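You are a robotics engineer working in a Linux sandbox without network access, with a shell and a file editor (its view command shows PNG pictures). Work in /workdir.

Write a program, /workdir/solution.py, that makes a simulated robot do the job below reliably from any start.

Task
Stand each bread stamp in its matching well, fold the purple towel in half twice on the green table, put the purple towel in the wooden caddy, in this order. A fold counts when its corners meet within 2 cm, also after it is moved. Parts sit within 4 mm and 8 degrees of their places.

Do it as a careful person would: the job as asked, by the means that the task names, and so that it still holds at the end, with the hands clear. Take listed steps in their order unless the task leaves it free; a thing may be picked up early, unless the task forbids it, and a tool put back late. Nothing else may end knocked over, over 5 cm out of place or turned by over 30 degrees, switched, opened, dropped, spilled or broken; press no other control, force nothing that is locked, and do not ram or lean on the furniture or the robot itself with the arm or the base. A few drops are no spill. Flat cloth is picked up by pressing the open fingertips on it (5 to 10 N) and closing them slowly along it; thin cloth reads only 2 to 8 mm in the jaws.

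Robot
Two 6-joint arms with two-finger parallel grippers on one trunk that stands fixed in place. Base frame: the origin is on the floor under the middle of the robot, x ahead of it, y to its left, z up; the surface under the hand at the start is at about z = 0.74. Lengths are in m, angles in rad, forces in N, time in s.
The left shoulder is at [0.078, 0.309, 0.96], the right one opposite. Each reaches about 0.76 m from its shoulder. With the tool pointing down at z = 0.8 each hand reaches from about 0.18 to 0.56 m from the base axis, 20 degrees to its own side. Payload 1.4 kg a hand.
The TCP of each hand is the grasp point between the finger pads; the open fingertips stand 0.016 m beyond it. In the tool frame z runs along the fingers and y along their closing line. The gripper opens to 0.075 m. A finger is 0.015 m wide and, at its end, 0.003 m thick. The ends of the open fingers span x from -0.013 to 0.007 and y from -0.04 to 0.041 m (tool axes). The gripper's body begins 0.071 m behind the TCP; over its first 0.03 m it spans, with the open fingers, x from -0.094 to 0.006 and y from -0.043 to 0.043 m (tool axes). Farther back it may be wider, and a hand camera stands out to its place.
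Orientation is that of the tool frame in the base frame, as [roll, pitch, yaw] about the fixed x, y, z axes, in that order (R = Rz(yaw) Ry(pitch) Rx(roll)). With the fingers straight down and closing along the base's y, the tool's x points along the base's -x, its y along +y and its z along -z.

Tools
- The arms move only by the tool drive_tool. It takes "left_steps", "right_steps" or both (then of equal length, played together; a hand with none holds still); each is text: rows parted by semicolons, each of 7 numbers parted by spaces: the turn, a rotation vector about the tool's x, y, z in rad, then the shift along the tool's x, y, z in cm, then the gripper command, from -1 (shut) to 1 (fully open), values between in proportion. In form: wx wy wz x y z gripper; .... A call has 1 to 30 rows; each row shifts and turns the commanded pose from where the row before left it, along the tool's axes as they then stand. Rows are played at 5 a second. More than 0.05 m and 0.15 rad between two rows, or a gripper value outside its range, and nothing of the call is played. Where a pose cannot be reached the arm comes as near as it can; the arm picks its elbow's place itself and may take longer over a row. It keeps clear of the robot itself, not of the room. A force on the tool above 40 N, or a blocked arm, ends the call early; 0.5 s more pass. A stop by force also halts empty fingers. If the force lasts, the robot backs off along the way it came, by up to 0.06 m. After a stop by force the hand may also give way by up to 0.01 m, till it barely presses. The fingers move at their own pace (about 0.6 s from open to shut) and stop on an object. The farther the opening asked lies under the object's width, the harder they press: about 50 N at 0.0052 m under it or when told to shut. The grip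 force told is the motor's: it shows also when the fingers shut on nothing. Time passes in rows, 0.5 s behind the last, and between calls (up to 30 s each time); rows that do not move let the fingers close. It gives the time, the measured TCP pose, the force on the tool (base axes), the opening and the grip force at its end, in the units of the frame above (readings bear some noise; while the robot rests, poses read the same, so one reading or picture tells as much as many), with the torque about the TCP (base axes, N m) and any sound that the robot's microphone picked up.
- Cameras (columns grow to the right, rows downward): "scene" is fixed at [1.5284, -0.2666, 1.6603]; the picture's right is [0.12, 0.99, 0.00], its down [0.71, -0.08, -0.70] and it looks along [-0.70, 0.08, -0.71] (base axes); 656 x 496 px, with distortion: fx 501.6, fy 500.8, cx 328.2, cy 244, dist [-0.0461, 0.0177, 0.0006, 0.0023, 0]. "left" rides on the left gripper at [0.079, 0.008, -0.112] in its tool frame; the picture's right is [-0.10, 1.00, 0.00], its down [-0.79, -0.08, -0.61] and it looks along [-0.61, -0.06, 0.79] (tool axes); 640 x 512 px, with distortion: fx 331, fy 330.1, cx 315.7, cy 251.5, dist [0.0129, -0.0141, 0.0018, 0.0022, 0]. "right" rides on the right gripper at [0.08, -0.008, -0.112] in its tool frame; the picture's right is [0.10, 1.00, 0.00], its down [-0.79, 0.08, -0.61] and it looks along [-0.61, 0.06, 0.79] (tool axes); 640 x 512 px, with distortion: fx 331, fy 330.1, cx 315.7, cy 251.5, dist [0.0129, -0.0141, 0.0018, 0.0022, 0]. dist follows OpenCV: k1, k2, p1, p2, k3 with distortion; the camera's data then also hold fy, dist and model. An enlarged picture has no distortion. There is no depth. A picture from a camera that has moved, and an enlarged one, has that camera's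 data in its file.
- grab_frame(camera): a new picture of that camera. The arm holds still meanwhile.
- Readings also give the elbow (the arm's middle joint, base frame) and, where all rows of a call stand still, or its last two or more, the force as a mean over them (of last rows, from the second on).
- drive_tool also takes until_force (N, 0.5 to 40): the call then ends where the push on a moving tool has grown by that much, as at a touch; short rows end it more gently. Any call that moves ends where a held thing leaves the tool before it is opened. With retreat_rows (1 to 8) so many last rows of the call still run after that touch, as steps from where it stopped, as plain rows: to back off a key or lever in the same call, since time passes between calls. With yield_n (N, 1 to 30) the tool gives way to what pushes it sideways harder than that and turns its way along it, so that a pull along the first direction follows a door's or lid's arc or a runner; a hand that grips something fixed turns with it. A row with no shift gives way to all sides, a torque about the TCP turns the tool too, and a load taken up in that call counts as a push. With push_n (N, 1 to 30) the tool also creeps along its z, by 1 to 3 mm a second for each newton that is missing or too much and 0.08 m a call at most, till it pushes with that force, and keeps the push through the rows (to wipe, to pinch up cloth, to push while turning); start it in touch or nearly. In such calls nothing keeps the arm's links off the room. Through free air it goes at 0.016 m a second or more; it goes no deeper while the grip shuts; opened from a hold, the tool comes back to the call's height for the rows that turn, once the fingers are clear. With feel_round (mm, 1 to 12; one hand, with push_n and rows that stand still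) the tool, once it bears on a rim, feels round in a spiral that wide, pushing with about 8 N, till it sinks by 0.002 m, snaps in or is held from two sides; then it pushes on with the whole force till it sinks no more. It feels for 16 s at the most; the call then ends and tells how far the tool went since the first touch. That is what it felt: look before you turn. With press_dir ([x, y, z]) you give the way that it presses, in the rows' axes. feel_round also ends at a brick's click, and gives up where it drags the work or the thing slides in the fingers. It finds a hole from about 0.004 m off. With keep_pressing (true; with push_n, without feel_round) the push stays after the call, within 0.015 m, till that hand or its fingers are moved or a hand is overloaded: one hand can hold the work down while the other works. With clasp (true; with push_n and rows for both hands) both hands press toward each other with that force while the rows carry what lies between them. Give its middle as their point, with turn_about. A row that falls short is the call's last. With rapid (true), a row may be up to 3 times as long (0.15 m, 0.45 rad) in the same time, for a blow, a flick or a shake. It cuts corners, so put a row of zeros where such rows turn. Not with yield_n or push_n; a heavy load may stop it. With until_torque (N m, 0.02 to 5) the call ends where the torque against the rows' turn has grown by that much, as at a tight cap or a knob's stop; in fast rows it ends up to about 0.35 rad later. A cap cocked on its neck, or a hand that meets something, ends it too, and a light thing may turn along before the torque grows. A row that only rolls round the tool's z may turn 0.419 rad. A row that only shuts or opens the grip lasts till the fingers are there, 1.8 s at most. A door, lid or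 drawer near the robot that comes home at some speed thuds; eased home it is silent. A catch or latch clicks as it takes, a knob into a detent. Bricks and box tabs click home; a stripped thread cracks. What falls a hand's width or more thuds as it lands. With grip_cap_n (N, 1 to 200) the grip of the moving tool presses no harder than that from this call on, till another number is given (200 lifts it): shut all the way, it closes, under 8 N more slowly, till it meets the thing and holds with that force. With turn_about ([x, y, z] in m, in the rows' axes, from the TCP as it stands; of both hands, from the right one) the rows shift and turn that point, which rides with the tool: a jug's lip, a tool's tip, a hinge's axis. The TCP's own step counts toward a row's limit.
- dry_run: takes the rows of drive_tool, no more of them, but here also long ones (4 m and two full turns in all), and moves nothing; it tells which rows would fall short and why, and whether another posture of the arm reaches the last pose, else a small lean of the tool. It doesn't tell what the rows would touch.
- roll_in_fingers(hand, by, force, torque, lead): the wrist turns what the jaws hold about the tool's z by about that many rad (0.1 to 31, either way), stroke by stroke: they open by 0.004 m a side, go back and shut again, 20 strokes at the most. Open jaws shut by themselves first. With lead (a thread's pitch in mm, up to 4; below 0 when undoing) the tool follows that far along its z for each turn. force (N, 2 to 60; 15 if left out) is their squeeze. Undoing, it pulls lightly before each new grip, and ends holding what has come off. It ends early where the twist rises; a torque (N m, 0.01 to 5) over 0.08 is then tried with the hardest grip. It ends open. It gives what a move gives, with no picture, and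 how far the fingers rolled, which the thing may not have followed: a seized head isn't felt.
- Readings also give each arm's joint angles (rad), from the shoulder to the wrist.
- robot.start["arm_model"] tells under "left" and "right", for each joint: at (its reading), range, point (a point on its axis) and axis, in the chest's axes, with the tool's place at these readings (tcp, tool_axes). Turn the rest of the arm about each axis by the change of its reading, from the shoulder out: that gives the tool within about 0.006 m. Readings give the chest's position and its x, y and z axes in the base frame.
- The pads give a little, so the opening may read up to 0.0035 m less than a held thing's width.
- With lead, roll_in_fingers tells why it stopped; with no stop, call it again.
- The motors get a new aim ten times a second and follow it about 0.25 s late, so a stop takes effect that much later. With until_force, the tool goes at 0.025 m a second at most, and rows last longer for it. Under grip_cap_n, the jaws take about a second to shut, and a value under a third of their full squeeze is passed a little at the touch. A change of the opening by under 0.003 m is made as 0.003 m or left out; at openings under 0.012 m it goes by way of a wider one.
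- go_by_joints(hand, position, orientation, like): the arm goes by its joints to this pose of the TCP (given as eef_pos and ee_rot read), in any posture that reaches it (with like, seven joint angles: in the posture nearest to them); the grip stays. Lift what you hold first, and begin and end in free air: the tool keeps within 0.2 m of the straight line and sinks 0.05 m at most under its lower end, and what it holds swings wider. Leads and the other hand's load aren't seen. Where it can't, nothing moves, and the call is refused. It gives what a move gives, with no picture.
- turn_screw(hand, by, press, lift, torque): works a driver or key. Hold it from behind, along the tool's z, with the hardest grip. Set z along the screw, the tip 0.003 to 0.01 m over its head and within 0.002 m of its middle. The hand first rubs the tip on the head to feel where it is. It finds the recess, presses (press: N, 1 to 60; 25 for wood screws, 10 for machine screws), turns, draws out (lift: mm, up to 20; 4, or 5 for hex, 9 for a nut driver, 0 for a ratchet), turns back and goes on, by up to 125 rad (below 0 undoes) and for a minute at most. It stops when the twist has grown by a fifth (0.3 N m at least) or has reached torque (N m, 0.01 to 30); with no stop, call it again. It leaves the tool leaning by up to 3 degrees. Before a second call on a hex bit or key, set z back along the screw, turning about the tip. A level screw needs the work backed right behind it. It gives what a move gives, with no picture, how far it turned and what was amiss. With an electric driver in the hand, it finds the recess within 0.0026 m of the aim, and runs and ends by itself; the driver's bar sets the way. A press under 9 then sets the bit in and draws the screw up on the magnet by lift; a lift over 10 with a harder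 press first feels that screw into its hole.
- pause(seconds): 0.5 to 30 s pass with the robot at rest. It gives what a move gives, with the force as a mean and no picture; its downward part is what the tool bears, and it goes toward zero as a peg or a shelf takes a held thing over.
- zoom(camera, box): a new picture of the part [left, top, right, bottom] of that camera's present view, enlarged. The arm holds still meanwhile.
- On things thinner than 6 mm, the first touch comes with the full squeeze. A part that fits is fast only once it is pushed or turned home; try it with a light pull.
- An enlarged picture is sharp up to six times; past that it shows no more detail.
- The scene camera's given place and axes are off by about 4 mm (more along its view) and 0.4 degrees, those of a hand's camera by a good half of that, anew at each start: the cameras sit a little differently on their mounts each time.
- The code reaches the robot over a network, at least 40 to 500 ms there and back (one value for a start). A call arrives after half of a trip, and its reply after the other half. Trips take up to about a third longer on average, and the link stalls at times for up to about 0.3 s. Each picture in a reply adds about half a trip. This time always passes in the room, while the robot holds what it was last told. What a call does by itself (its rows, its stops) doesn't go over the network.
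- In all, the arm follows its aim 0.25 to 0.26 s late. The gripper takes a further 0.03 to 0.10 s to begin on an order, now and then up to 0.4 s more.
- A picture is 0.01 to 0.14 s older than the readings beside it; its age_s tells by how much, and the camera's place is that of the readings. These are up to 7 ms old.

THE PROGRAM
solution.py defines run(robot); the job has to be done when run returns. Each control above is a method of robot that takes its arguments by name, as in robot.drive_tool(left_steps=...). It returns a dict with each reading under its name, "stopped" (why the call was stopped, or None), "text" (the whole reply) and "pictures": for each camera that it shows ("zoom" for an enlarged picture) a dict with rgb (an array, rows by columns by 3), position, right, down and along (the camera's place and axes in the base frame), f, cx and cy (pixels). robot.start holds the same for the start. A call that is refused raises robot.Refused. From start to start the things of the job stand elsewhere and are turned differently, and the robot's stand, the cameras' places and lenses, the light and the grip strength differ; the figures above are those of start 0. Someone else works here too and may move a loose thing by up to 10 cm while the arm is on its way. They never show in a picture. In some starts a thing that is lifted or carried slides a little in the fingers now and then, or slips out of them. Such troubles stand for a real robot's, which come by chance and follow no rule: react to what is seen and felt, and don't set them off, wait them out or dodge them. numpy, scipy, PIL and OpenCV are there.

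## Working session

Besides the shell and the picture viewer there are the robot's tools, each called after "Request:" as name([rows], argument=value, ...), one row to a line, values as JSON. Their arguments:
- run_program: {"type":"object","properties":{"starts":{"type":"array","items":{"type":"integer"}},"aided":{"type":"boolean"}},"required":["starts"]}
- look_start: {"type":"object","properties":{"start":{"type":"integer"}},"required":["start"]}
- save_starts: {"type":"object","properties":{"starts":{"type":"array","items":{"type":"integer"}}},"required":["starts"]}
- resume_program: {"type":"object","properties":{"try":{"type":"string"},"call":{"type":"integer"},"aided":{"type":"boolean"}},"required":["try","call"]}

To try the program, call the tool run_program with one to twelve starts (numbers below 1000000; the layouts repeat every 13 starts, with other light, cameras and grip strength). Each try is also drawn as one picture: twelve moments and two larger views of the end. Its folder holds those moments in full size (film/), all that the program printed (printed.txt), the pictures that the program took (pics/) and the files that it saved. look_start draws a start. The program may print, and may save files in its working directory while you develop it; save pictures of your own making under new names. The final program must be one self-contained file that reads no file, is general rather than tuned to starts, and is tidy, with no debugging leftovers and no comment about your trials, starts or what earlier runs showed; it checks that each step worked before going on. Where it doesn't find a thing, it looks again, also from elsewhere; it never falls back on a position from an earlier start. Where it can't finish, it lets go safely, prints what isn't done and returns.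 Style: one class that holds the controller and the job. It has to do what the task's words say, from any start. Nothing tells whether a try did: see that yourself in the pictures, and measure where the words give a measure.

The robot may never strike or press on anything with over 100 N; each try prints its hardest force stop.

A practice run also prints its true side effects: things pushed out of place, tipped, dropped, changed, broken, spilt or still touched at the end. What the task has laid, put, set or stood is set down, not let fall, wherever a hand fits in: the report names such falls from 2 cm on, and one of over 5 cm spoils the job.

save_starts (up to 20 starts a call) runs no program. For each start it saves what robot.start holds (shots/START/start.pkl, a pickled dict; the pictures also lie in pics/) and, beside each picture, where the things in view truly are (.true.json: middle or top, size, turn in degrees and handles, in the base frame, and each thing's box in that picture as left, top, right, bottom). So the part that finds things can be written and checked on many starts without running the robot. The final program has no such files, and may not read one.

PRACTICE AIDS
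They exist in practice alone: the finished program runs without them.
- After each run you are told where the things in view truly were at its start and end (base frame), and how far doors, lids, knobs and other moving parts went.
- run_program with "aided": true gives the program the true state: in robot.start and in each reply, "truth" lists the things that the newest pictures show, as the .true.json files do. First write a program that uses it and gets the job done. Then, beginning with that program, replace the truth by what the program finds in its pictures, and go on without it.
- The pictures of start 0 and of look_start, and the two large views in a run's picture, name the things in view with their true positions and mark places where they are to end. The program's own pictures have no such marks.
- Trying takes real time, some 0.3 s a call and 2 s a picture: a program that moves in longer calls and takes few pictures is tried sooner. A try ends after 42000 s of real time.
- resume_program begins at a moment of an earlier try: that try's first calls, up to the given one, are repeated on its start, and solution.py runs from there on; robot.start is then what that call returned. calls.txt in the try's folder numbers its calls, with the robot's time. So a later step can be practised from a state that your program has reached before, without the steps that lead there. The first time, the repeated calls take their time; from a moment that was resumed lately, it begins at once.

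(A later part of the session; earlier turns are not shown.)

```bash
cd /workdir; ls src; wc -l src/*.py; cat src/build.sh; cat src/a_head.py
```

```text
a_clear.py
a_head.py
a_stamps.py
b_job.py
build.sh
c_a_stamps.py
c_b_stamps.py
c_towel.py
dev_tail.py
e1.py
e10.py
e11.py
e12.py
e13.py
e14.py
e15.py
e16.py
e17.py
e18.py
e19.py
e2.py
e20.py
e21.py
e22.py
e23.py
e24.py
e25.py
e26.py
e27.py
e28.py
e29.py
e3.py
e30.py
e31.py
e32.py
e33.py
e34.py
e35.py
e36.py
e37.py
e38.py
e39.py
e4.py
e40.py
e41.py
e42.py
e43.py
e44.py
e45.py
e46.py
e47.py
e48.py
e49.py
e5.py
e50.py
e51.py
e52.py
e53.py
e54.py
e55.py
e56.py
e57.py
e58.py
e59.py
e6.py
e60.py
e61.py
e62.py
e7.py
e8.py
e9.py
last.sh
st.sh
x_cloth.py
    47 src/a_clear.py
   504 src/a_head.py
    97 src/a_stamps.py
   211 src/b_job.py
   106 src/c_a_stamps.py
   234 src/c_b_stamps.py
   208 src/c_towel.py
   101 src/dev_tail.py
    14 src/e1.py
    12 src/e10.py
    17 src/e11.py
    11 src/e12.py
    13 src/e13.py
    20 src/e14.py
    17 src/e15.py
    35 src/e16.py
    26 src/e17.py
    16 src/e18.py
    14 src/e19.py
    26 src/e2.py
     7 src/e20.py
    21 src/e21.py
    15 src/e22.py
    13 src/e23.py
    18 src/e24.py
    10 src/e25.py
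    17 src/e26.py
     9 src/e27.py
    15 src/e28.py
    18 src/e29.py
    30 src/e3.py
    13 src/e30.py
    10 src/e31.py
    25 src/e32.py
    33 src/e33.py
    29 src/e34.py
     4 src/e35.py
    22 src/e36.py
    25 src/e37.py
    26 src/e38.py
    15 src/e39.py
    20 src/e4.py
     3 src/e40.py
     5 src/e41.py
    41 src/e42.py
     3 src/e43.py
     3 src/e44.py
    21 src/e45.py
    30 src/e46.py
    22 src/e47.py
     5 src/e48.py
    14 src/e49.py
    21 src/e5.py
    15 src/e50.py
    22 src/e51.py
     5 src/e52.py
     2 src/e53.py
     2 src/e54.py
    19 src/e55.py
    35 src/e56.py
    11 src/e57.py
    18 src/e58.py
    20 src/e59.py
    23 src/e6.py
     8 src/e60.py
    25 src/e61.py
    25 src/e62.py
    33 src/e7.py
    14 src/e8.py
    29 src/e9.py
    16 src/x_cloth.py
  2614 total
#!/bin/sh
# build.sh experiment.py
cd /workdir/src; cat a_head.py a_stamps.py a_clear.py b_job.py $(ls c_*.py 2>/dev/null) dev_tail.py x_cloth.py "$1" > ../solution.py; python -c "import ast;ast.parse(open('../solution.py').read())"
"""Stands five bread stamps in their wells, folds a towel twice and lays it in the caddy.

Things are found by fitting their known shapes to the pictures. The caddy also serves as the
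target against which the scene camera and the joints of both arms are calibrated.
Lengths are in m and angles in rad, in the base frame unless a comment says otherwise.
"""
from collections import namedtuple
from contextlib import suppress
from itertools import product
from types import SimpleNamespace as Record

import cv2
import numpy as np
from scipy.optimize import least_squares
from scipy.spatial.transform import Rotation

X, Y, Z = np.eye(3)
TABLE_Z, TABLE_LENGTH = 0.74, 1.2

LEFT, RIGHT = "left", "right"
SIDE = {LEFT: 1, RIGHT: -1}
JOINT_RANGE = np.array([[-2.58, 3.01], [-1.53, 2.05], [0.04, 3.05], [-1.53, 1.53], [0.04, 3.1], [-2.05, 2.05]])
JOINT_STIFFNESS = np.array([80, 80, 80, 10, 10, 10])  # N m per rad
UPPER_ARM, FOREARM = 0.264, np.array([0.245, 0, 0.06])
WRIST_TO_TCP = np.array([0.044, 0, 0.1663])
FINGERTIP = np.array([-0.003, 0, 0.016])
FULL_OPENING = 0.075
HAND = np.zeros(3), np.eye(3)  # the tool's pose in its own frame
FINGER_SECTIONS = ((0.016, -0.007, 0.003), (0.008, -0.012, 0.005), (0, -0.018, 0.007), (-0.01, -0.027, 0.01), (-0.02, -0.036, 0.013),
                   (-0.03, -0.047, 0.017), (-0.04, -0.06, 0.022), (-0.052, -0.094, 0.026), (-0.068, -0.094, 0.027))  # z, least x, thickness
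FINGER_ENDS = np.array([[0.003, 0.04, 0.016], [0.003, -0.04, 0.016]])  # as a hand's camera sees them, in tool axes

# The five stamps and their wells go by their colours, from the largest to the smallest.
RED, YELLOW, WHITE, GREEN, BLUE, WOOD, TABLE, BOARD, GREY, PURPLE, SHADED_WOOD = range(11)
STAMP_NAMES = ("largest", "large", "medium", "small", "smallest")
HEAD_RADIUS = np.array([0.027, 0.0235, 0.02, 0.017, 0.014])
WELLS = np.array([[x, 0.101, 0.008] for x in (-0.1034, -0.0388, 0.0188, 0.0704, 0.1165)])
TOWEL_WIDTH, TOWEL_LENGTH = 0.317, 0.46
HOVER = 0.06  # how far from a stamp the open hand stops to look at it
HALF_SPAN = 0.175  # from the open towel's middle to where a hand takes it

# Each colour as a chain of regressions on g = log(green), r = log(red) - g and b = log(blue) - g:
# mean and spread of g; mean, slope on g and spread of r; mean, slopes on g and r, spread of b.
COLOURS = np.float32([
    [3.48, 0.45, 1.30, -0.25, 0.15, -0.37, 0.08, -0.09, 0.12],
    [4.52, 0.45, 0.42, -0.28, 0.07, -1.43, -0.38, -1.64, 0.19],
    [4.89, 0.33, 0.11, -0.16, 0.05, -0.18, 0.00, -1.04, 0.05],
    [4.24, 0.45, -0.67, -0.19, 0.19, -0.85, 0.05, 0.16, 0.12],
    [3.81, 0.45, -0.37, -0.12, 0.17, 0.34, -0.07, -0.52, 0.08],
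    [4.71, 0.40, 0.38, -0.33, 0.07, -0.67, -0.10, -1.12, 0.17],
    [5.05, 0.35, -0.25, 0.20, 0.08, -0.21, 0.15, 0.00, 0.07],
    [5.12, 0.22, 0.15, -0.22, 0.04, -0.37, 0.10, -1.57, 0.05],
    [3.65, 0.42, 0.06, 0.01, 0.07, -0.13, 0.05, -0.06, 0.09],
    [4.55, 0.45, 0.44, -0.35, 0.11, 0.40, -0.10, 0.59, 0.08]])


# A stage of a move: the TCP's pose, the jaws' opening, a downward push in N and the least number of
# rows to take for it. What is None stays as it was.
Step = namedtuple("Step", "position axes opening push rows", defaults=[None] * 5)


# What an arm's readings miss: offsets of its joints, a shift of its base, and a turn and a shift of its camera.
JOINTS, BASE, CAMERA_TURN, CAMERA_SHIFT = slice(0, 6), slice(6, 9), slice(9, 12), slice(12, 15)
ERROR_SPREAD = np.r_[0.004, 0.004, 0.004, 0.06, 0.04, 0.05, np.repeat([0.05, 0.003], 3), 0.002, 0.002, 0.003]


class Trouble(Exception):
    """A step did not go as planned."""


# ---------------------------------------------------------------- geometry and kinematics

def turn(vector):
    return cv2.Rodrigues(np.asarray(vector, float))[0]


def turn_between(start, end):
    """The rotation vector, in the axes of start, that leads to end."""
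    return Rotation.from_matrix(start.T @ end).as_rotvec()


def unit(vector):
    return vector / np.linalg.norm(vector, axis=-1, keepdims=True)


def heading(vector):
    return np.arctan2(vector[1], vector[0])


def level(angle):
    return np.array([np.cos(angle), np.sin(angle), 0])


def flat(point):
    return np.array([point[0], point[1], TABLE_Z])


def tool_axes(azimuth, tilt, roll=0.0):
    """Fingers down, then tilted to point toward the azimuth, then rolled about themselves."""
    return turn(azimuth * Z) @ turn(-tilt * Y) @ np.diag([-1.0, 1, -1]) @ turn(roll * Z)


def fingertips(position, axes):
    return position + axes @ FINGERTIP


def tips_at(point, axes, *rest, **named):
    """The step that brings the middle of the fingertips to a point."""
    return Step(point - axes @ FINGERTIP, axes, *rest, **named)


def between(start, end, part):
    position, opening, push = (old + part * (new - old) for old, new in
                               ((start.position, end.position), (start.opening, end.opening), (start.push, end.push)))
    return Step(position, start.axes @ turn(part * turn_between(start.axes, end.axes)), opening, push)


def shoulder(hand):
    return np.array([0.06, 0.3 * SIDE[hand], 0.96])


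def pose_of(hand, q):
    """The position and axes of the TCP at these joint angles."""
    side = SIDE[hand]
    axes = turn(-side * q[0] * Z)
    position = shoulder(hand) + axes @ (0.02 * X)
    for angle, link in ((q[1], UPPER_ARM * Z), (q[2] - np.pi / 2, FOREARM), (q[3], 0.074 * X)):
        axes = axes @ turn(angle * Y)
        position = position + axes @ link
    axes = axes @ turn(side * (q[4] - np.pi / 2) * Z) @ turn(-side * q[5] * X) @ turn(np.pi / 2 * Y)
    return position + axes @ WRIST_TO_TCP, axes


def joints_of(hand, position, axes, offsets=0):
    """The joint angles for one pose or many, and the room they leave to their limits (below 0: out of reach)."""
    x, y, z = np.moveaxis(position - axes @ WRIST_TO_TCP - shoulder(hand), -1, 0)
    (_, jaw_x, tool_x), (_, jaw_y, tool_y), (_, jaw_z, tool_z) = np.moveaxis(axes, (-2, -1), (0, 1))
    azimuth = np.arctan2(y, x)
    tool, jaw = (tool_x + 1j * tool_y) / np.exp(1j * azimuth), (jaw_x + 1j * jaw_y) / np.exp(1j * azimuth)
    lean = np.arcsin(np.clip(tool.imag, -1, 1))
    pitch = (np.arctan2(-tool_z, tool.real) + np.pi / 2) % (2 * np.pi) - np.pi / 2
    pitched = (jaw.real + 1j * jaw_z) * np.exp(1j * pitch)
    roll = np.arctan2(pitched.imag, jaw.imag * np.cos(lean) - pitched.real * np.sin(lean))
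    out, up = np.hypot(x, y) - 0.02 - 0.074 * np.cos(pitch), z + 0.074 * np.sin(pitch)
    span, fore = np.hypot(out, up), np.linalg.norm(FOREARM)
    bend = np.arccos(np.clip((span ** 2 - UPPER_ARM ** 2 - fore ** 2) / (2 * UPPER_ARM * fore), -1, 1))
    lift = np.arctan2(out, up) - np.arctan2(fore * np.sin(bend), UPPER_ARM + fore * np.cos(bend))
    elbow, side = bend + np.arctan2(FOREARM[2], FOREARM[0]), SIDE[hand]
    q = np.stack([-side * azimuth, lift, elbow, pitch - lift - elbow + np.pi / 2, np.pi / 2 + side * lean, -side * roll], -1) - offsets
    return q, np.minimum(10 * (UPPER_ARM + fore - span), np.minimum(q - JOINT_RANGE[:, 0], JOINT_RANGE[:, 1] - q).min(-1))


# ---------------------------------------------------------------- shapes
# A body has axes R and an origin t. It consists of cones (x, y, r0, z0, r1, z1, colour) around
# its z and of boxes (two corners, colour). Colour -1 marks a surface of no definite colour.

def lathe(x, y, profile, colours):
    return [(x, y, *profile[i], *profile[i + 1], colour) for i, colour in enumerate(colours)]


def caddy_body(axes, origin):
    cones = []
    for kind, ((x, y, floor), r) in enumerate(zip(WELLS, HEAD_RADIUS)):
        ring = [(r + 0.0043, floor), (r + 0.0043, 0.0246), (r + 0.003, 0.0247), (r + 0.0005, floor)]
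        cones += lathe(x, y, ring, [kind] * 3)
    x, y, wall, floor, top = 0.1448, 0.14, 0.0065, 0.008, 0.0288
    walls = [(-x, at, x, at + wall) for at in (-y, 0.062, y - wall)] + [(at, -y, at + wall, y) for at in (-x, x - wall)]
    boxes = [(-x, -y, 0, x, y, floor, SHADED_WOOD)]
    boxes += [(x0, y0, top - 1e-5, x1, y1, top, WOOD) for x0, y0, x1, y1 in walls]
    boxes += [(x0, y0, floor, x1, y1, top - 1e-5, SHADED_WOOD) for x0, y0, x1, y1 in walls]
    return Record(R=axes, t=origin, cones=np.array(cones), boxes=np.array(boxes))


def board_body(axes, origin):
    return Record(R=axes, t=origin, cones=np.zeros((0, 7)), boxes=np.array([[-0.16, -0.04, 0, 0.16, 0.04, 0.01, BOARD]]))


def stamp_profile(kind):
    """Radius and height along a stamp, from the ends of its pins to the end of its handle."""
    r = HEAD_RADIUS[kind]
    return np.array([(0, 0), (r - 0.002, 0.0001), (r - 0.002, 0.0099), (r, 0.01), (r, 0.0183), (r, 0.0256), (r, 0.0262),
                     (0.0086, 0.036), (0.0132, 0.0697), (0.0124, 0.0864), (0.0067, 0.092), (0, 0.0921)])


def stamp_body(kind, axes, origin):
    cones = lathe(0, 0, stamp_profile(kind), [-1, -1, -1, WOOD, kind] + [WOOD] * 6)
    return Record(R=axes, t=origin, cones=np.array(cones), boxes=np.zeros((0, 7)), kind=kind)


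def placed(body, points):
    return points @ body.R.T + body.t


def covers(body, points):
    """Whether these points lie over the base of the caddy or over the board."""
    return (abs((points - body.t) @ body.R[:, :2]) < body.boxes[0, 3:5]).all(-1)


def carried(body, start, end):
    """A body as it lies after its holder has moved from one pose to another."""
    spin = end[1] @ start[1].T
    return Record(**{**vars(body), "R": spin @ body.R, "t": end[0] + spin @ (body.t - start[0])})


# ---------------------------------------------------------------- pictures

def make_view(picture):
    """An undistorted picture with its camera (K, R, t) and each pixel's chance of each colour."""
    matrix = np.array([[picture["f"], 0, picture["cx"]], [0, picture.get("fy", picture["f"]), picture["cy"]], [0, 0, 1]])
    rgb = picture["rgb"]
    if picture.get("dist") is not None:
        rgb = cv2.undistort(rgb, matrix, np.array(picture["dist"], float))
    image = cv2.GaussianBlur(rgb.astype(np.float32), (0, 0), 0.7)
    axes = Rotation.from_matrix(np.stack([picture[name] for name in ("right", "down", "along")], 1)).as_matrix()
    return Record(image=image, chance=colour_chances(image), K=matrix, R=axes, t=np.array(picture["position"], float))


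def colour_chances(image):
    """How well each pixel suits each colour, from 0 to 1, after balancing the picture on the table's green."""
    red, green, blue = cv2.split(np.log(image + 6))
    tones = np.array([green, red - green, blue - green])
    table = (tones[0] > 4.3) & (tones[1] < -0.1) & (abs(tones[2] + 0.2) < 0.25)
    if table.mean() > 0.03:
        tones -= 0.7 * (np.median(tones[:, table], axis=1) - COLOURS[TABLE, [0, 2, 5]])[:, None, None]
    chance = []
    for g0, g_spread, r0, r_on_g, r_spread, b0, b_on_g, b_on_r, b_spread in COLOURS:
        g, r, b = tones[0] - g0, tones[1] - r0, tones[2] - b0
        miss = (g / g_spread) ** 2 + ((r - r_on_g * g) / r_spread) ** 2 + ((b - b_on_g * g - b_on_r * r) / b_spread) ** 2
        chance.append((1 + miss / 8) ** -4.5 / (g_spread * r_spread * b_spread) ** 0.7)
    chance = np.array(chance) / sum(chance) * np.clip((image.max(2) - 8) / 20, 0, 1)
    chance[WOOD] += 0.3 * (chance[WHITE] + chance[BOARD] + chance[YELLOW])
    return np.concatenate([chance, [np.maximum(chance[WOOD], 0.6 * np.clip((70 - image.max(2)) / 30, 0, 1) * (tones[1] > 0.1))]])


def project(view, points):
    seen = (points - view.t) @ view.R @ view.K.T
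    return seen[..., :2] / np.maximum(seen[..., 2:], 1e-3)


def rays(view, pixels):
    return np.concatenate([pixels, np.ones_like(pixels[..., :1])], -1) @ np.linalg.inv(view.K).T @ view.R.T


def on_level(view, pixels, height):
    ray = rays(view, pixels)
    return view.t + ray * (height - view.t[2]) / np.minimum(ray[..., 2:], -1e-6)


def chance_at(view, colour, pixels):
    """The chance of a colour at these pixels; 0 outside the picture."""
    height, width = view.image.shape[:2]
    x, y = np.moveaxis(np.rint(pixels).astype(int), -1, 0)
    return view.chance[colour, y.clip(0, height - 1), x.clip(0, width - 1)] * ((x >= 0) & (x < width) & (y >= 0) & (y < height))


def cast(view, pixels, bodies):
    """Depth, colour and body index (-1: the table) of what these pixels should show."""
    ray = rays(view, pixels)
    depth = (TABLE_Z - view.t[2]) / np.minimum(ray[:, 2], -1e-6)
    colour, owner = np.full(len(ray), TABLE), np.full(len(ray), -1)
    for index, body in enumerate(bodies):
        eye, way = (view.t - body.t) @ body.R, ray @ body.R + 1e-12
        wx, wy, wz = way.T[:, :, None]
        x, y, r0, z0, r1, z1, colours = body.cones.T
        slope = (r1 - r0) / (z1 - z0)
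        dx, dy, radius = eye[0] - x, eye[1] - y, r0 + slope * (eye[2] - z0)
        a, b = wx ** 2 + wy ** 2 - (slope * wz) ** 2, dx * wx + dy * wy - radius * slope * wz
        root = b * b - a * (dx ** 2 + dy ** 2 - radius ** 2)
        hits = (np.array([-1, 1])[:, None, None] * np.sqrt(abs(root)) - b) / a
        part = (eye[2] + hits * wz - z0) / (z1 - z0)
        hits = np.where((root > 0) & (part >= 0) & (part <= 1) & (hits > 0), hits, np.inf).min(0)
        low, high = (body.boxes[:, :3] - eye) / way[:, None], (body.boxes[:, 3:6] - eye) / way[:, None]
        enter, leave = np.minimum(low, high).max(2), np.maximum(low, high).min(2)
        hits = np.hstack([hits, np.where((enter < leave) & (enter > 0), enter, np.inf)])
        nearer = hits.min(1) < depth
        depth[nearer], owner[nearer] = hits.min(1)[nearer], index
        colour[nearer] = np.r_[colours, body.boxes[:, 6]][hits.argmin(1)[nearer]]
    return depth, colour, owner


def outline(view, body):
    """Points on a body's rims, level edges and silhouette, and their tangents, in its own frame."""
    eye = (view.t - body.t) @ body.R
    gap = 4 * max(np.linalg.norm(eye), 0.15) / view.K[0, 0]
    points, tangents, lines = [], [], []
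    for x, y, r0, z0, r1, z1, _ in body.cones:
        middle = np.array([x, y, 0])
        for radius, z in [(r0, z0), (r1, z1)] if z1 < z0 else [(r0, z0)]:
            angles = np.linspace(0, 2 * np.pi, int(2 * np.pi * radius / gap), endpoint=False)
            around = np.c_[np.cos(angles), np.sin(angles), 0 * angles]
            points.append(middle + radius * around + z * Z)
            tangents.append(np.cross(Z, around))
        grazing = (r0 + (r1 - r0) * (eye[2] - z0) / (z1 - z0)) / np.hypot(eye[0] - x, eye[1] - y)
        if abs(grazing) < 1 and abs(z1 - z0) > 0.002:
            for angle in heading(eye - middle) + np.array([1, -1]) * np.arccos(grazing):
                lines.append((middle + r0 * level(angle) + z0 * Z, middle + r1 * level(angle) + z1 * Z))
    for x0, y0, z0, x1, y1, z1, _ in body.boxes:
        for z in (z0, z1) if z1 - z0 > 0.001 else ():
            corners = np.array([[x0, y0, z], [x1, y0, z], [x1, y1, z], [x0, y1, z]])
            lines += zip(corners, np.roll(corners, 1, 0))
    for start, end in lines:
        count = max(1, int(np.linalg.norm(end - start) / gap))
        points.append(start + (np.arange(count)[:, None] + 0.5) / count * (end - start))
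        tangents.append(np.tile(unit(end - start), (count, 1)))
    return np.vstack(points), np.vstack(tangents)


def expected_edges(view, body, others, shading=False):
    """The outline points that should show as a change of colour, or also those with a change of shade only."""
    points, tangents = outline(view, body)
    pixels = project(view, placed(body, points))
    normals = unit((project(view, placed(body, points + 1e-4 * tangents)) - pixels) @ [[0, 1], [-1, 0]] + 1e-12)
    distance = (placed(body, points) - view.t) @ view.R[:, 2]
    keep = (pixels > 4).all(1) & (pixels < np.array(view.image.shape[1::-1]) - 5).all(1) & (distance > 0.02)
    points, pixels, normals, distance = points[keep], pixels[keep], normals[keep], distance[keep]
    probes = np.vstack([pixels + step * normals for step in (-2, -0.15, 0.15, 2)])
    depth, colour, owner = (found.reshape(4, -1) for found in cast(view, probes, [body, *others]))
    unhidden = depth[1:3].min(0) > distance - 0.002 - 0.004 * (depth[1:3].max(0) > distance + 0.004)
    keep = (colour[1] != colour[2]) & (colour[0] == colour[1]) & (colour[2] == colour[3]) & (colour.min(0) >= 0)
    keep &= unhidden & (owner[1:3] == 0).any(0) & (shading | ~np.isin(colour, (WOOD, SHADED_WOOD)).all(0))
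    return Record(view=view, points=points[keep], pixels=pixels[keep], normals=normals[keep],
                  before=colour[1][keep], after=colour[2][keep])


def match_edges(edges, reach):
    """Where, within reach pixels along its normal, each expected edge is seen, and how surely."""
    view, steps = edges.view, np.arange(-reach - 3, reach + 3.01, 0.5)
    line = (edges.pixels[:, None] + steps[:, None] * edges.normals[:, None]).astype(np.float32)
    before, after = chance_at(view, edges.before[:, None], line), chance_at(view, edges.after[:, None], line)
    fit = np.sqrt(np.maximum(before[:, :-12], before[:, 2:-10]) * np.maximum(after[:, 12:], after[:, 10:-2]))
    shade = np.sqrt(cv2.remap(view.image, line, None, cv2.INTER_LINEAR, borderMode=cv2.BORDER_REPLICATE) + 4)
    change = shade[:, 7:-5] - shade[:, 5:-7]
    change = np.linalg.norm(change - 0.6 * change.mean(2, keepdims=True), axis=2)
    steps, rows, around = steps[6:-6], np.arange(len(line)), np.array([[-1], [0], [1]])
    best = (fit * np.sqrt(change) * (1 - 0.3 * (steps / reach) ** 2)).argmax(1).clip(1, len(steps) - 2)
    for _ in range(2):
        best = (best + change[rows, best + around].argmax(0) - 1).clip(1, len(steps) - 2)
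    low, peak, high = change[rows, best + around]
    offset = steps[best] + 0.5 * np.clip(0.5 * (low - high) / np.minimum(low - 2 * peak + high, -1e-6), -0.5, 0.5)
    edges.found = edges.pixels + offset[:, None] * edges.normals
    edges.weight = np.clip((fit[rows, best] - 0.15) / 0.4, 0, 1)
    return edges


def best_shift(view, body, reach, others=()):
    """The shift of the whole outline that suits the colours best, and its score from 0 to 1."""
    edges = expected_edges(view, body, others)
    if not len(edges.points):
        return np.zeros(2), 0.0
    some = slice(None, None, len(edges.points) // 200 + 1)
    steps = np.arange(-reach, reach + 1, 2)
    shifts = np.array(list(product(steps, steps)))[:, None]
    pixels, across = edges.pixels[some] + shifts, 3 * edges.normals[some]
    score = np.sqrt(chance_at(view, edges.before[some], pixels - across) * chance_at(view, edges.after[some], pixels + across)).mean(1)
    return shifts[score.argmax(), 0], score.max()


def align(views, body, put, start, spread, reaches, others=()):
    """Fits the values with which put() places a body or a camera so that the body's edges lie as seen."""
    values = start = np.array(start, float)
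    for reach in reaches:
        put(values)
        edges = [expected_edges(view, body, others, reach < 4) for view in views]
        edges = [match_edges(one, reach) for one in edges if len(one.points) > 3]
        if not edges:
            return Record(values=values, count=0, share=0.0, certainty=np.zeros((len(start), len(start))))
        weight, scale = np.concatenate([one.weight for one in edges]), max(0.5, reach / 4)

        def misses(trial):
            put(trial)
            return np.concatenate([((project(e.view, placed(body, e.points)) - e.found) * e.normals).sum(1) for e in edges])

        def residuals(trial):
            miss = misses(trial)
            return np.r_[weight * np.sign(miss) * scale * np.sqrt(np.log1p((miss / scale) ** 2)), (trial - start) / spread]

        solution = least_squares(residuals, values, x_scale=0.01, max_nfev=15)
        values = solution.x
    good = (weight > 0.5) & (abs(misses(values)) < 1.2)
    return Record(values=values, count=good.sum(), share=good.mean(), certainty=solution.jac.T @ solution.jac)


def align_camera(view, body, reach, spread=(0.1, 0.02), others=()):
    """Moves a view's camera to where it sees the body as the picture does."""
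    axes, origin = view.R, view.t

    def put(values):
        view.R, view.t = axes @ turn(values[:3]), origin + values[3:]

    shift = best_shift(view, body, reach, others)[0] / view.K[0, 0]
    return align([view], body, put, [shift[1], -shift[0], 0, 0, 0, 0], np.repeat(spread, 3), (14, 8, 4, 3, 2), others)


def align_flat(views, body, reaches=(14, 8, 4, 3, 2), others=()):
    """Slides and turns a body on the table to where the views show it."""
    axes, origin = body.R, body.t

    def put(values):
        body.R, body.t = turn(values[2] * Z) @ axes, origin + [values[0], values[1], 0]

    return align(views, body, put, np.zeros(3), np.array([0.05, 0.05, 0.3]), reaches, others)


def find_rectangle(view, colours, half, height, others=()):
    """Turn and place of the rectangle of these colours and half size that is best ringed by the table."""
    grid = np.stack(np.meshgrid(np.arange(0.1, 1.1, 0.01), np.arange(-0.8, 0.9, 0.01), [height], indexing="ij"), -1)[:, :, 0]
    pixels = project(view, grid)
    hidden = cast(view, pixels.reshape(-1, 2), others)[2].reshape(grid.shape[:2]) >= 0
    inside = sum(chance_at(view, one, pixels) for one in colours).clip(0, 1) * ~hidden
    outside = np.maximum(chance_at(view, TABLE, pixels), hidden)
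    cells = np.stack(np.meshgrid(*[np.arange(-26, 27) * 0.01] * 2, indexing="ij"), -1)
    best = []
    for angle in np.radians(np.arange(-90, 90, 4)):
        beyond = (abs(cells @ turn(angle * Z)[:2, :2]) - half).max(-1)
        masks = np.float32([beyond < 0, (beyond > 0.01) & (beyond < 0.03)])
        score = sum(cv2.filter2D(seen, -1, mask / mask.sum(), borderType=cv2.BORDER_CONSTANT) for seen, mask in zip((inside, outside), masks))
        best.append((score.max(), angle, score.argmax()))
    _, angle, index = max(best)
    return turn(angle * Z), np.append(grid.reshape(-1, 3)[index, :2], TABLE_Z)


def fingertip_pixels(views):
    """Where a hand's pictures show the ends of its dark open fingers, or None."""
    light, seen = np.sqrt(np.max([view.image.max(2) for view in views], 0)), []
    for column, row in project(Record(K=views[0].K, R=views[0].mount[0], t=views[0].mount[1]), FINGER_ENDS).astype(int) - 20:
        patch = light[row:row + 40, column:column + 40]
        dark, bright = np.percentile(patch, [10, 55])
        finger = np.clip(2 * (bright - patch) / (bright - dark + 1e-6) - 0.5, 0, 1)
        finger *= cv2.dilate(np.uint8(largest_patch(finger > 0.5)), np.ones((3, 3)))
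        area = finger.sum(1).cumsum()
        if area[0] > 0 or area[-1] < 100 or bright - dark < 2:
            return None
        seen.append([column + np.interp(40, area, (finger @ np.arange(40)).cumsum()) / 40, row + np.interp(40, area, np.arange(40))])
    return np.array(seen)


def largest_patch(mask):
    count, labels, stats, _ = cv2.connectedComponentsWithStats(mask.astype(np.uint8))
    return labels == 1 + stats[1:, cv2.CC_STAT_AREA].argmax() if count > 1 else mask


def table_grid(middle, half, cell, height=0.002):
    """Points in rows along y and columns along x around a point of the table."""
    xs, ys = (at + cell * np.arange(-round(reach / cell), round(reach / cell) + 1) for at, reach in zip(middle, half))
    return np.stack(np.meshgrid(xs, ys, [TABLE_Z + height], indexing="ij"), -1)[:, :, 0]


def from_above(view, grid):
    """The chances of the towel's ground, of its stripes and of the table at the points of a grid."""
    pixels = project(view, grid).astype(np.float32)
    layers = view.chance[PURPLE], view.chance[WHITE] + view.chance[BOARD], view.chance[TABLE]
    return np.stack([cv2.remap(layer.astype(np.float32), pixels, None, cv2.INTER_LINEAR) for layer in layers], -1)


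def near_right_corner(view, point):
    """The corner of the table that is nearest to the robot and on its right."""
    grid = table_grid(point, (0.4, 0.9), 0.002, 0)
    seen = from_above(view, grid)
    top = largest_patch(cv2.morphologyEx(np.uint8(seen[..., 0] + seen[..., 2] > 0.5), cv2.MORPH_CLOSE, np.ones((9, 1))))
    near, right = grid[top.argmax(0)[top.any(0)], 0, 0], grid[0, top.argmax(1)[top.any(1)], 1]
    return flat([np.percentile(near, 30), np.median(right)])


def towel_points(view, middle, height=0.002):
    """The points of a 1 mm grid around a place at which the view shows the towel."""
    grid = table_grid(middle, (0.35, 0.4), 0.001, height)
    seen = from_above(view, grid)
    purple = cv2.morphologyEx(np.uint8(seen[..., 0] > 0.5), cv2.MORPH_OPEN, np.ones((3, 3))) * (grid[..., 0] > 0.2)
    near = cv2.dilate(purple, cv2.getStructuringElement(cv2.MORPH_ELLIPSE, (29, 29)))
    cloth = near * (seen[..., 0] + seen[..., 1] > 0.5)
    return grid[largest_patch(cv2.morphologyEx(cv2.morphologyEx(cloth, cv2.MORPH_CLOSE, np.ones((5, 5))), cv2.MORPH_OPEN, np.ones((3, 3))))]


def corner_of(points, way):
    """The corner of a patch of points that lies farthest along a diagonal way."""
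    reach = points @ unit(way)
    return flat(points[reach > reach.max() - 0.003].mean(0) + 0.003 * unit(way))


def border_of(points, through, way, half=0.015):
    """Where a patch of points ends along a way, going by a band around the line through a point."""
    along, beside = (points - through) @ way, (points - through) @ np.cross(Z, way)
    lanes = [along[abs(beside - at) < 0.001] for at in np.arange(-half, half, 0.002)]
    ends = [lane.max() for lane in lanes if len(lane)]
    if len(ends) < len(lanes) / 2:
        raise Trouble("an edge is not seen where it should be")
    return flat(through + np.median(ends) * way)


def table_points(view, middle):
    """The points of a 1 mm grid around a place at which the view shows the bare table."""
    grid = table_grid(middle, (0.08, 0.08), 0.001, 0)
    return grid[largest_patch(cv2.morphologyEx(np.uint8(from_above(view, grid)[..., 2] > 0.5), cv2.MORPH_OPEN, np.ones((3, 3))))]


def cloth_shift(close_view, view, point):
    """How far the cloth around a point lies, in a close view, from where another view has it."""
    close, wide = from_above(close_view, table_grid(point, (0.08, 0.08), 0.001)), from_above(view, table_grid(point, (0.1, 0.1), 0.001))
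    close, wide = (cv2.GaussianBlur(seen, (0, 0), 1.5) for seen in (close, wide))
    both = cv2.matchTemplate(wide.sum(2), close.sum(2), cv2.TM_CCORR)
    score = cv2.matchTemplate(wide, close, cv2.TM_CCORR) / np.maximum(both, 500)
    shifts = table_grid(np.zeros(2), (0.02, 0.02), 0.001)[..., :2]
    best = np.unravel_index((score - 15 * (shifts ** 2).sum(2)).argmax(), score.shape)
    return np.append(-shifts[best], 0), score[best]
```

```bash
cd /workdir; cat src/b_job.py
```

```text
# ---------------------------------------------------------------- the controller and the job

class Job:
    def __init__(self, robot):
        self.robot, self.reading = robot, robot.start
        self.error = {hand: np.zeros(15) for hand in SIDE}
        self.aim = {hand: self.read_pose(hand) for hand in SIDE}
        self.goal = {hand: Step(*self.aim[hand], FULL_OPENING, 0.0) for hand in SIDE}
        self.trim = {hand: np.zeros(6) for hand in SIDE}
        self.scene_fix = np.eye(3), np.zeros(3)
        self.overview = self.caddy = self.board = self.table_corner = self.held = None
        self.stamps = {}

    # ---- moving

    def read_pose(self, hand):
        return np.array(self.reading[hand + "_eef_pos"]), Rotation.from_euler("xyz", self.reading[hand + "_ee_rot"]).as_matrix()

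    def width(self, hand):
        return self.reading[hand + "_width"]

    def true_pose(self, hand, q):
        """Where the tool truly is when the joints read these angles."""
        position, axes = pose_of(hand, q + self.error[hand][JOINTS])
        return position + self.error[hand][BASE], axes

    def joints(self, hand, position, axes):
        """What the joints read when the tool truly is at this pose."""
        return joints_of(hand, position - self.error[hand][BASE], axes, self.error[hand][JOINTS])[0]

    def pose(self, hand):
        """Where the tool truly is."""
        return self.true_pose(hand, joints_of(hand, *self.read_pose(hand))[0])

    def room(self, hand, position, axes):
        """The room to the limits of reach at a true pose; below 0 the pose can't be reached."""
        return joints_of(hand, position - self.error[hand][BASE], axes, self.error[hand][JOINTS])[1]

    def drive(self, plans, pace=0.045, **options):
        """Leads one hand or both through lists of steps; returns why the robot stopped, or None."""
        rows = {hand: [self.goal[hand]] for hand in plans}
        for stage in zip(*plans.values()):
            count = 1
            for hand, wish in zip(plans, stage):
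                start = rows[hand][-1]
                end = start._replace(**{name: value for name, value in wish._asdict().items() if value is not None})
                rows[hand].append(end)
                count = max(count, wish.rows or 1, np.linalg.norm(end.position - start.position) / pace + abs(end.push - start.push) / 4,
                            np.linalg.norm(turn_between(start.axes, end.axes)) / 0.135 + abs(end.push - start.push) / 7)
            for row in rows.values():
                row[-1:] = [between(*row[-2:], part) for part in np.linspace(0, 1, int(np.ceil(count)) + 1)[1:]]
        for hand, row in rows.items():
            if min(self.room(hand, step.position, step.axes) for step in row[1:]) < -0.02:
                raise Trouble(f"the {hand} hand can't reach that far")
        for first in range(1, len(row), 30):
            steps = {hand + "_steps": ";".join(self.row_to(hand, step) for step in row[first:first + 30]) for hand, row in rows.items()}
            self.reading = self.robot.drive_tool(**steps, **options)
            stop = self.reading["stopped"] or ("out of reach" if "out of reach" in self.reading["text"] else None)
            if stop:
                for hand in plans:
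                    self.take_over(hand)
                return stop
        return None

    def row_to(self, hand, step):
        """The row that leads on to a step. To push down, the soft joints are aimed as far past it as they will yield."""
        q = self.joints(hand, step.position, step.axes) + self.trim[hand]
        if step.push:
            heights = np.array([fingertips(*self.true_pose(hand, q + 1e-4 * one))[2] for one in np.eye(7, 6)])
            q = q - step.push * (heights[:6] - heights[6]) / 1e-4 / JOINT_STIFFNESS
        (position, axes), (old_position, old_axes) = pose_of(hand, q), self.aim[hand]
        self.aim[hand], self.goal[hand] = (position, axes), step
        row = *turn_between(old_axes, axes), *(100 * (position - old_position) @ old_axes), 2 * step.opening / FULL_OPENING - 1
        return " ".join(f"{value:.5f}" for value in row)

    def take_over(self, hand):
        """Goes on from where the tool is, as the robot does after a stop."""
        self.aim[hand], self.trim[hand] = self.read_pose(hand), np.zeros(6)
        self.goal[hand] = Step(*self.pose(hand), self.goal[hand].opening, 0.0)

    def sweep(self, hand, start, end, count=None):
        """Steps that lead from one step to another by even turns of the joints."""
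        first, last = self.joints(hand, *start[:2]), self.joints(hand, *end[:2])
        count = count or int(abs(last - first).max() / 0.25) + 1
        return [Step(*self.true_pose(hand, q), end.opening, end.push) for q in np.linspace(first, last, count + 1)[1:]]

    def swing(self, targets):
        """Sweeps of equal length that lead each hand to its target."""
        count = max(len(self.sweep(hand, self.goal[hand], target)) for hand, target in targets.items())
        return {hand: self.sweep(hand, self.goal[hand], target, count) for hand, target in targets.items()}

    def rest_pose(self, hand):
        position = np.array([0.24, 0.42 * SIDE[hand], 1.06])
        return position, tool_axes(heading(position - shoulder(hand)), 0.3)

    def park(self, *hands):
        self.drive(self.swing({hand: Step(*self.rest_pose(hand), FULL_OPENING) for hand in hands}))

    # ---- looking

    def scene_view(self, point=None, width=None):
        """A picture from the scene camera: all of it, or enlarged to this width around a point."""
        if point is None:
            picture = self.robot.grab_frame(camera="scene")["pictures"]["scene"]
        else:
            size = np.array(self.overview.image.shape[1::-1])
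            half = np.minimum(width * self.overview.K[0, 0] / np.linalg.norm(point - self.overview.t) / 2, size[0] / 2) * size / size[0]
            middle = np.clip(project(self.overview, point), half, size - half)
            picture = self.robot.zoom(camera="scene", box=[int(value) for value in (*(middle - half), *(middle + half))])["pictures"]["zoom"]
        view = make_view(picture)
        view.R, view.t = self.scene_fix[0] @ view.R, view.t + self.scene_fix[1]
        if point is None:
            self.overview = view
        return view

    def hand_view(self, hand):
        view = make_view(self.robot.grab_frame(camera=hand)["pictures"][hand])
        position, axes = self.read_pose(hand)
        view.hand, view.joints = hand, joints_of(hand, position, axes)[0]
        view.mount = axes.T @ view.R, (view.t - position) @ axes
        view.R, view.t = self.hand_camera(view)
        return view

    def mounted(self, view):
        """The true axes and place, in the tool's frame, of the camera that took a hand's picture."""
        (axes, origin), error = view.mount, self.error[view.hand]
        return axes @ turn(error[CAMERA_TURN]), origin + axes @ error[CAMERA_SHIFT]

    def hand_camera(self, view):
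        (position, axes), (mount_axes, mount_origin) = self.true_pose(view.hand, view.joints), self.mounted(view)
        return axes @ mount_axes, position + axes @ mount_origin

    def look_at(self, hand, point, distance, tilt=0.0, roll=0.0, swerve=0.0):
        """A hand's picture that has the point in the part that the fingers leave free."""
        for swerve, tilt, distance in product(swerve * np.linspace(1, 0, 6), np.arange(tilt, 1.2, 0.1), distance + np.arange(3) * 0.05):
            axes = tool_axes(heading(point - shoulder(hand)) + swerve, tilt, roll)
            position = point - axes @ (distance * np.array([-0.34, 0, 0.94]) + [0.079, 0, -0.112])
            if position[2] > TABLE_Z + 0.15 and self.room(hand, position, axes) > 0.08:
                self.drive({hand: self.swing({hand: Step(position, axes, FULL_OPENING)})[hand] + [Step(rows=1)]})
                return self.hand_view(hand)
        raise Trouble(f"the {hand} hand has no view of {point.round(2)}")

    # ---- calibration

    def find_caddy(self):
        """Finds the caddy with the scene camera; returns the enlarged view of it."""
        axes, origin = find_rectangle(self.scene_view(), (WOOD, WHITE), (0.145, 0.14), TABLE_Z + 0.015)
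        view, fits = self.scene_view(origin, 0.62), []
        for quarter in range(4):
            caddy = caddy_body(axes @ turn(quarter * np.pi / 2 * Z), origin)
            caddy.t = on_level(view, project(view, origin) + best_shift(view, caddy, 24)[0], TABLE_Z)
            align_flat([view], caddy, (14, 8, 4))
            fits.append((best_shift(view, caddy, 0)[1], caddy))
        score, self.caddy = max(fits, key=lambda fit: fit[0])
        if score < 0.45:
            raise Trouble("the caddy was not found")
        align_flat([view], self.caddy, (3, 2))
        return view

    def calibrate(self):
        """Finds the errors of both arms and of the scene camera, and the caddy's place, from views of the caddy."""
        self.park(*SIDE)
        scene, sightings, finger_ends = self.find_caddy(), [], []
        for hand in (RIGHT, LEFT):
            views = [self.hand_view(hand)]
            for distance, tilt, roll in ((0.36, 0.0, 0.0), (0.3, 0.5, 0.8), (0.32, 0.4, -0.8)):
                views.append(self.look_at(hand, placed(self.caddy, 0.03 * Y), distance, tilt, roll))
                fit = align_camera(views[-1], self.caddy, 50)
                if fit.share > 0.5 and fit.count > 250:
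                    spread = np.linalg.inv(fit.certainty) + np.diag(np.repeat([0.002, 0.0006], 3) ** 2)
                    sightings.append((views[-1], np.linalg.cholesky(np.linalg.inv(spread)).T))
                    self.fit_errors(sightings, finger_ends)
            pixels = fingertip_pixels(views)
            finger_ends += [(views[0], pixels)] * (pixels is not None)
            self.park(hand)
        if min(sum(view.hand == hand for view, _ in sightings) for hand in SIDE) < 2:
            raise Trouble("the hands' cameras don't see the caddy well")
        axes, origin = scene.R, scene.t
        shift, spin = self.fit_errors(sightings, finger_ends)
        self.caddy.R, self.caddy.t = spin @ self.caddy.R, self.caddy.t + shift
        align_camera(scene, self.caddy, 50, (0.01, 0.012))
        self.scene_fix = scene.R @ axes.T @ self.scene_fix[0], scene.t - origin + self.scene_fix[1]
        self.table_corner = near_right_corner(self.scene_view(), self.caddy.t)

    def fit_errors(self, sightings, finger_ends):
        """Fits the arms' errors to where the hands' cameras saw the caddy and their own fingers.

        Returns the shift and the turn of the caddy that go with them.
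        """
        def residuals(values):
            self.error = {LEFT: values[:15], RIGHT: values[15:30]}
            shift, spin = np.array([*values[30:32], 0]), turn(values[32] * Z)
            misses = [values / np.r_[ERROR_SPREAD, ERROR_SPREAD, 0.015, 0.015, 0.006]]
            for hand in SIDE:  # pointing down ahead of its shoulder, a hand is within millimetres of where it reads
                ahead = shoulder(hand) + [0.34, 0, -0.11]
                misses.append((self.true_pose(hand, joints_of(hand, ahead, tool_axes(0, 0))[0])[0] - ahead) / 0.004)
            for view, weight in sightings:
                axes, origin = self.hand_camera(view)
                misses.append(weight @ np.r_[turn_between(spin @ view.R, axes), origin - spin @ (view.t - self.caddy.t) - self.caddy.t - shift])
            for view, pixels in finger_ends:
                axes, origin = self.mounted(view)
                misses.append((project(Record(K=view.K, R=axes, t=origin), FINGER_ENDS) - pixels).ravel() / 0.5)
            return np.concatenate(misses)

        solution = least_squares(residuals, np.zeros(33), x_scale=0.01, loss="soft_l1", f_scale=2)
        self.fit_log = solution
        residuals(solution.x)
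        for hand in SIDE:
            self.goal[hand] = Step(*self.true_pose(hand, joints_of(hand, *self.aim[hand])[0]), *self.goal[hand][2:])
        return np.array([*solution.x[30:32], 0]), turn(solution.x[32] * Z)
```

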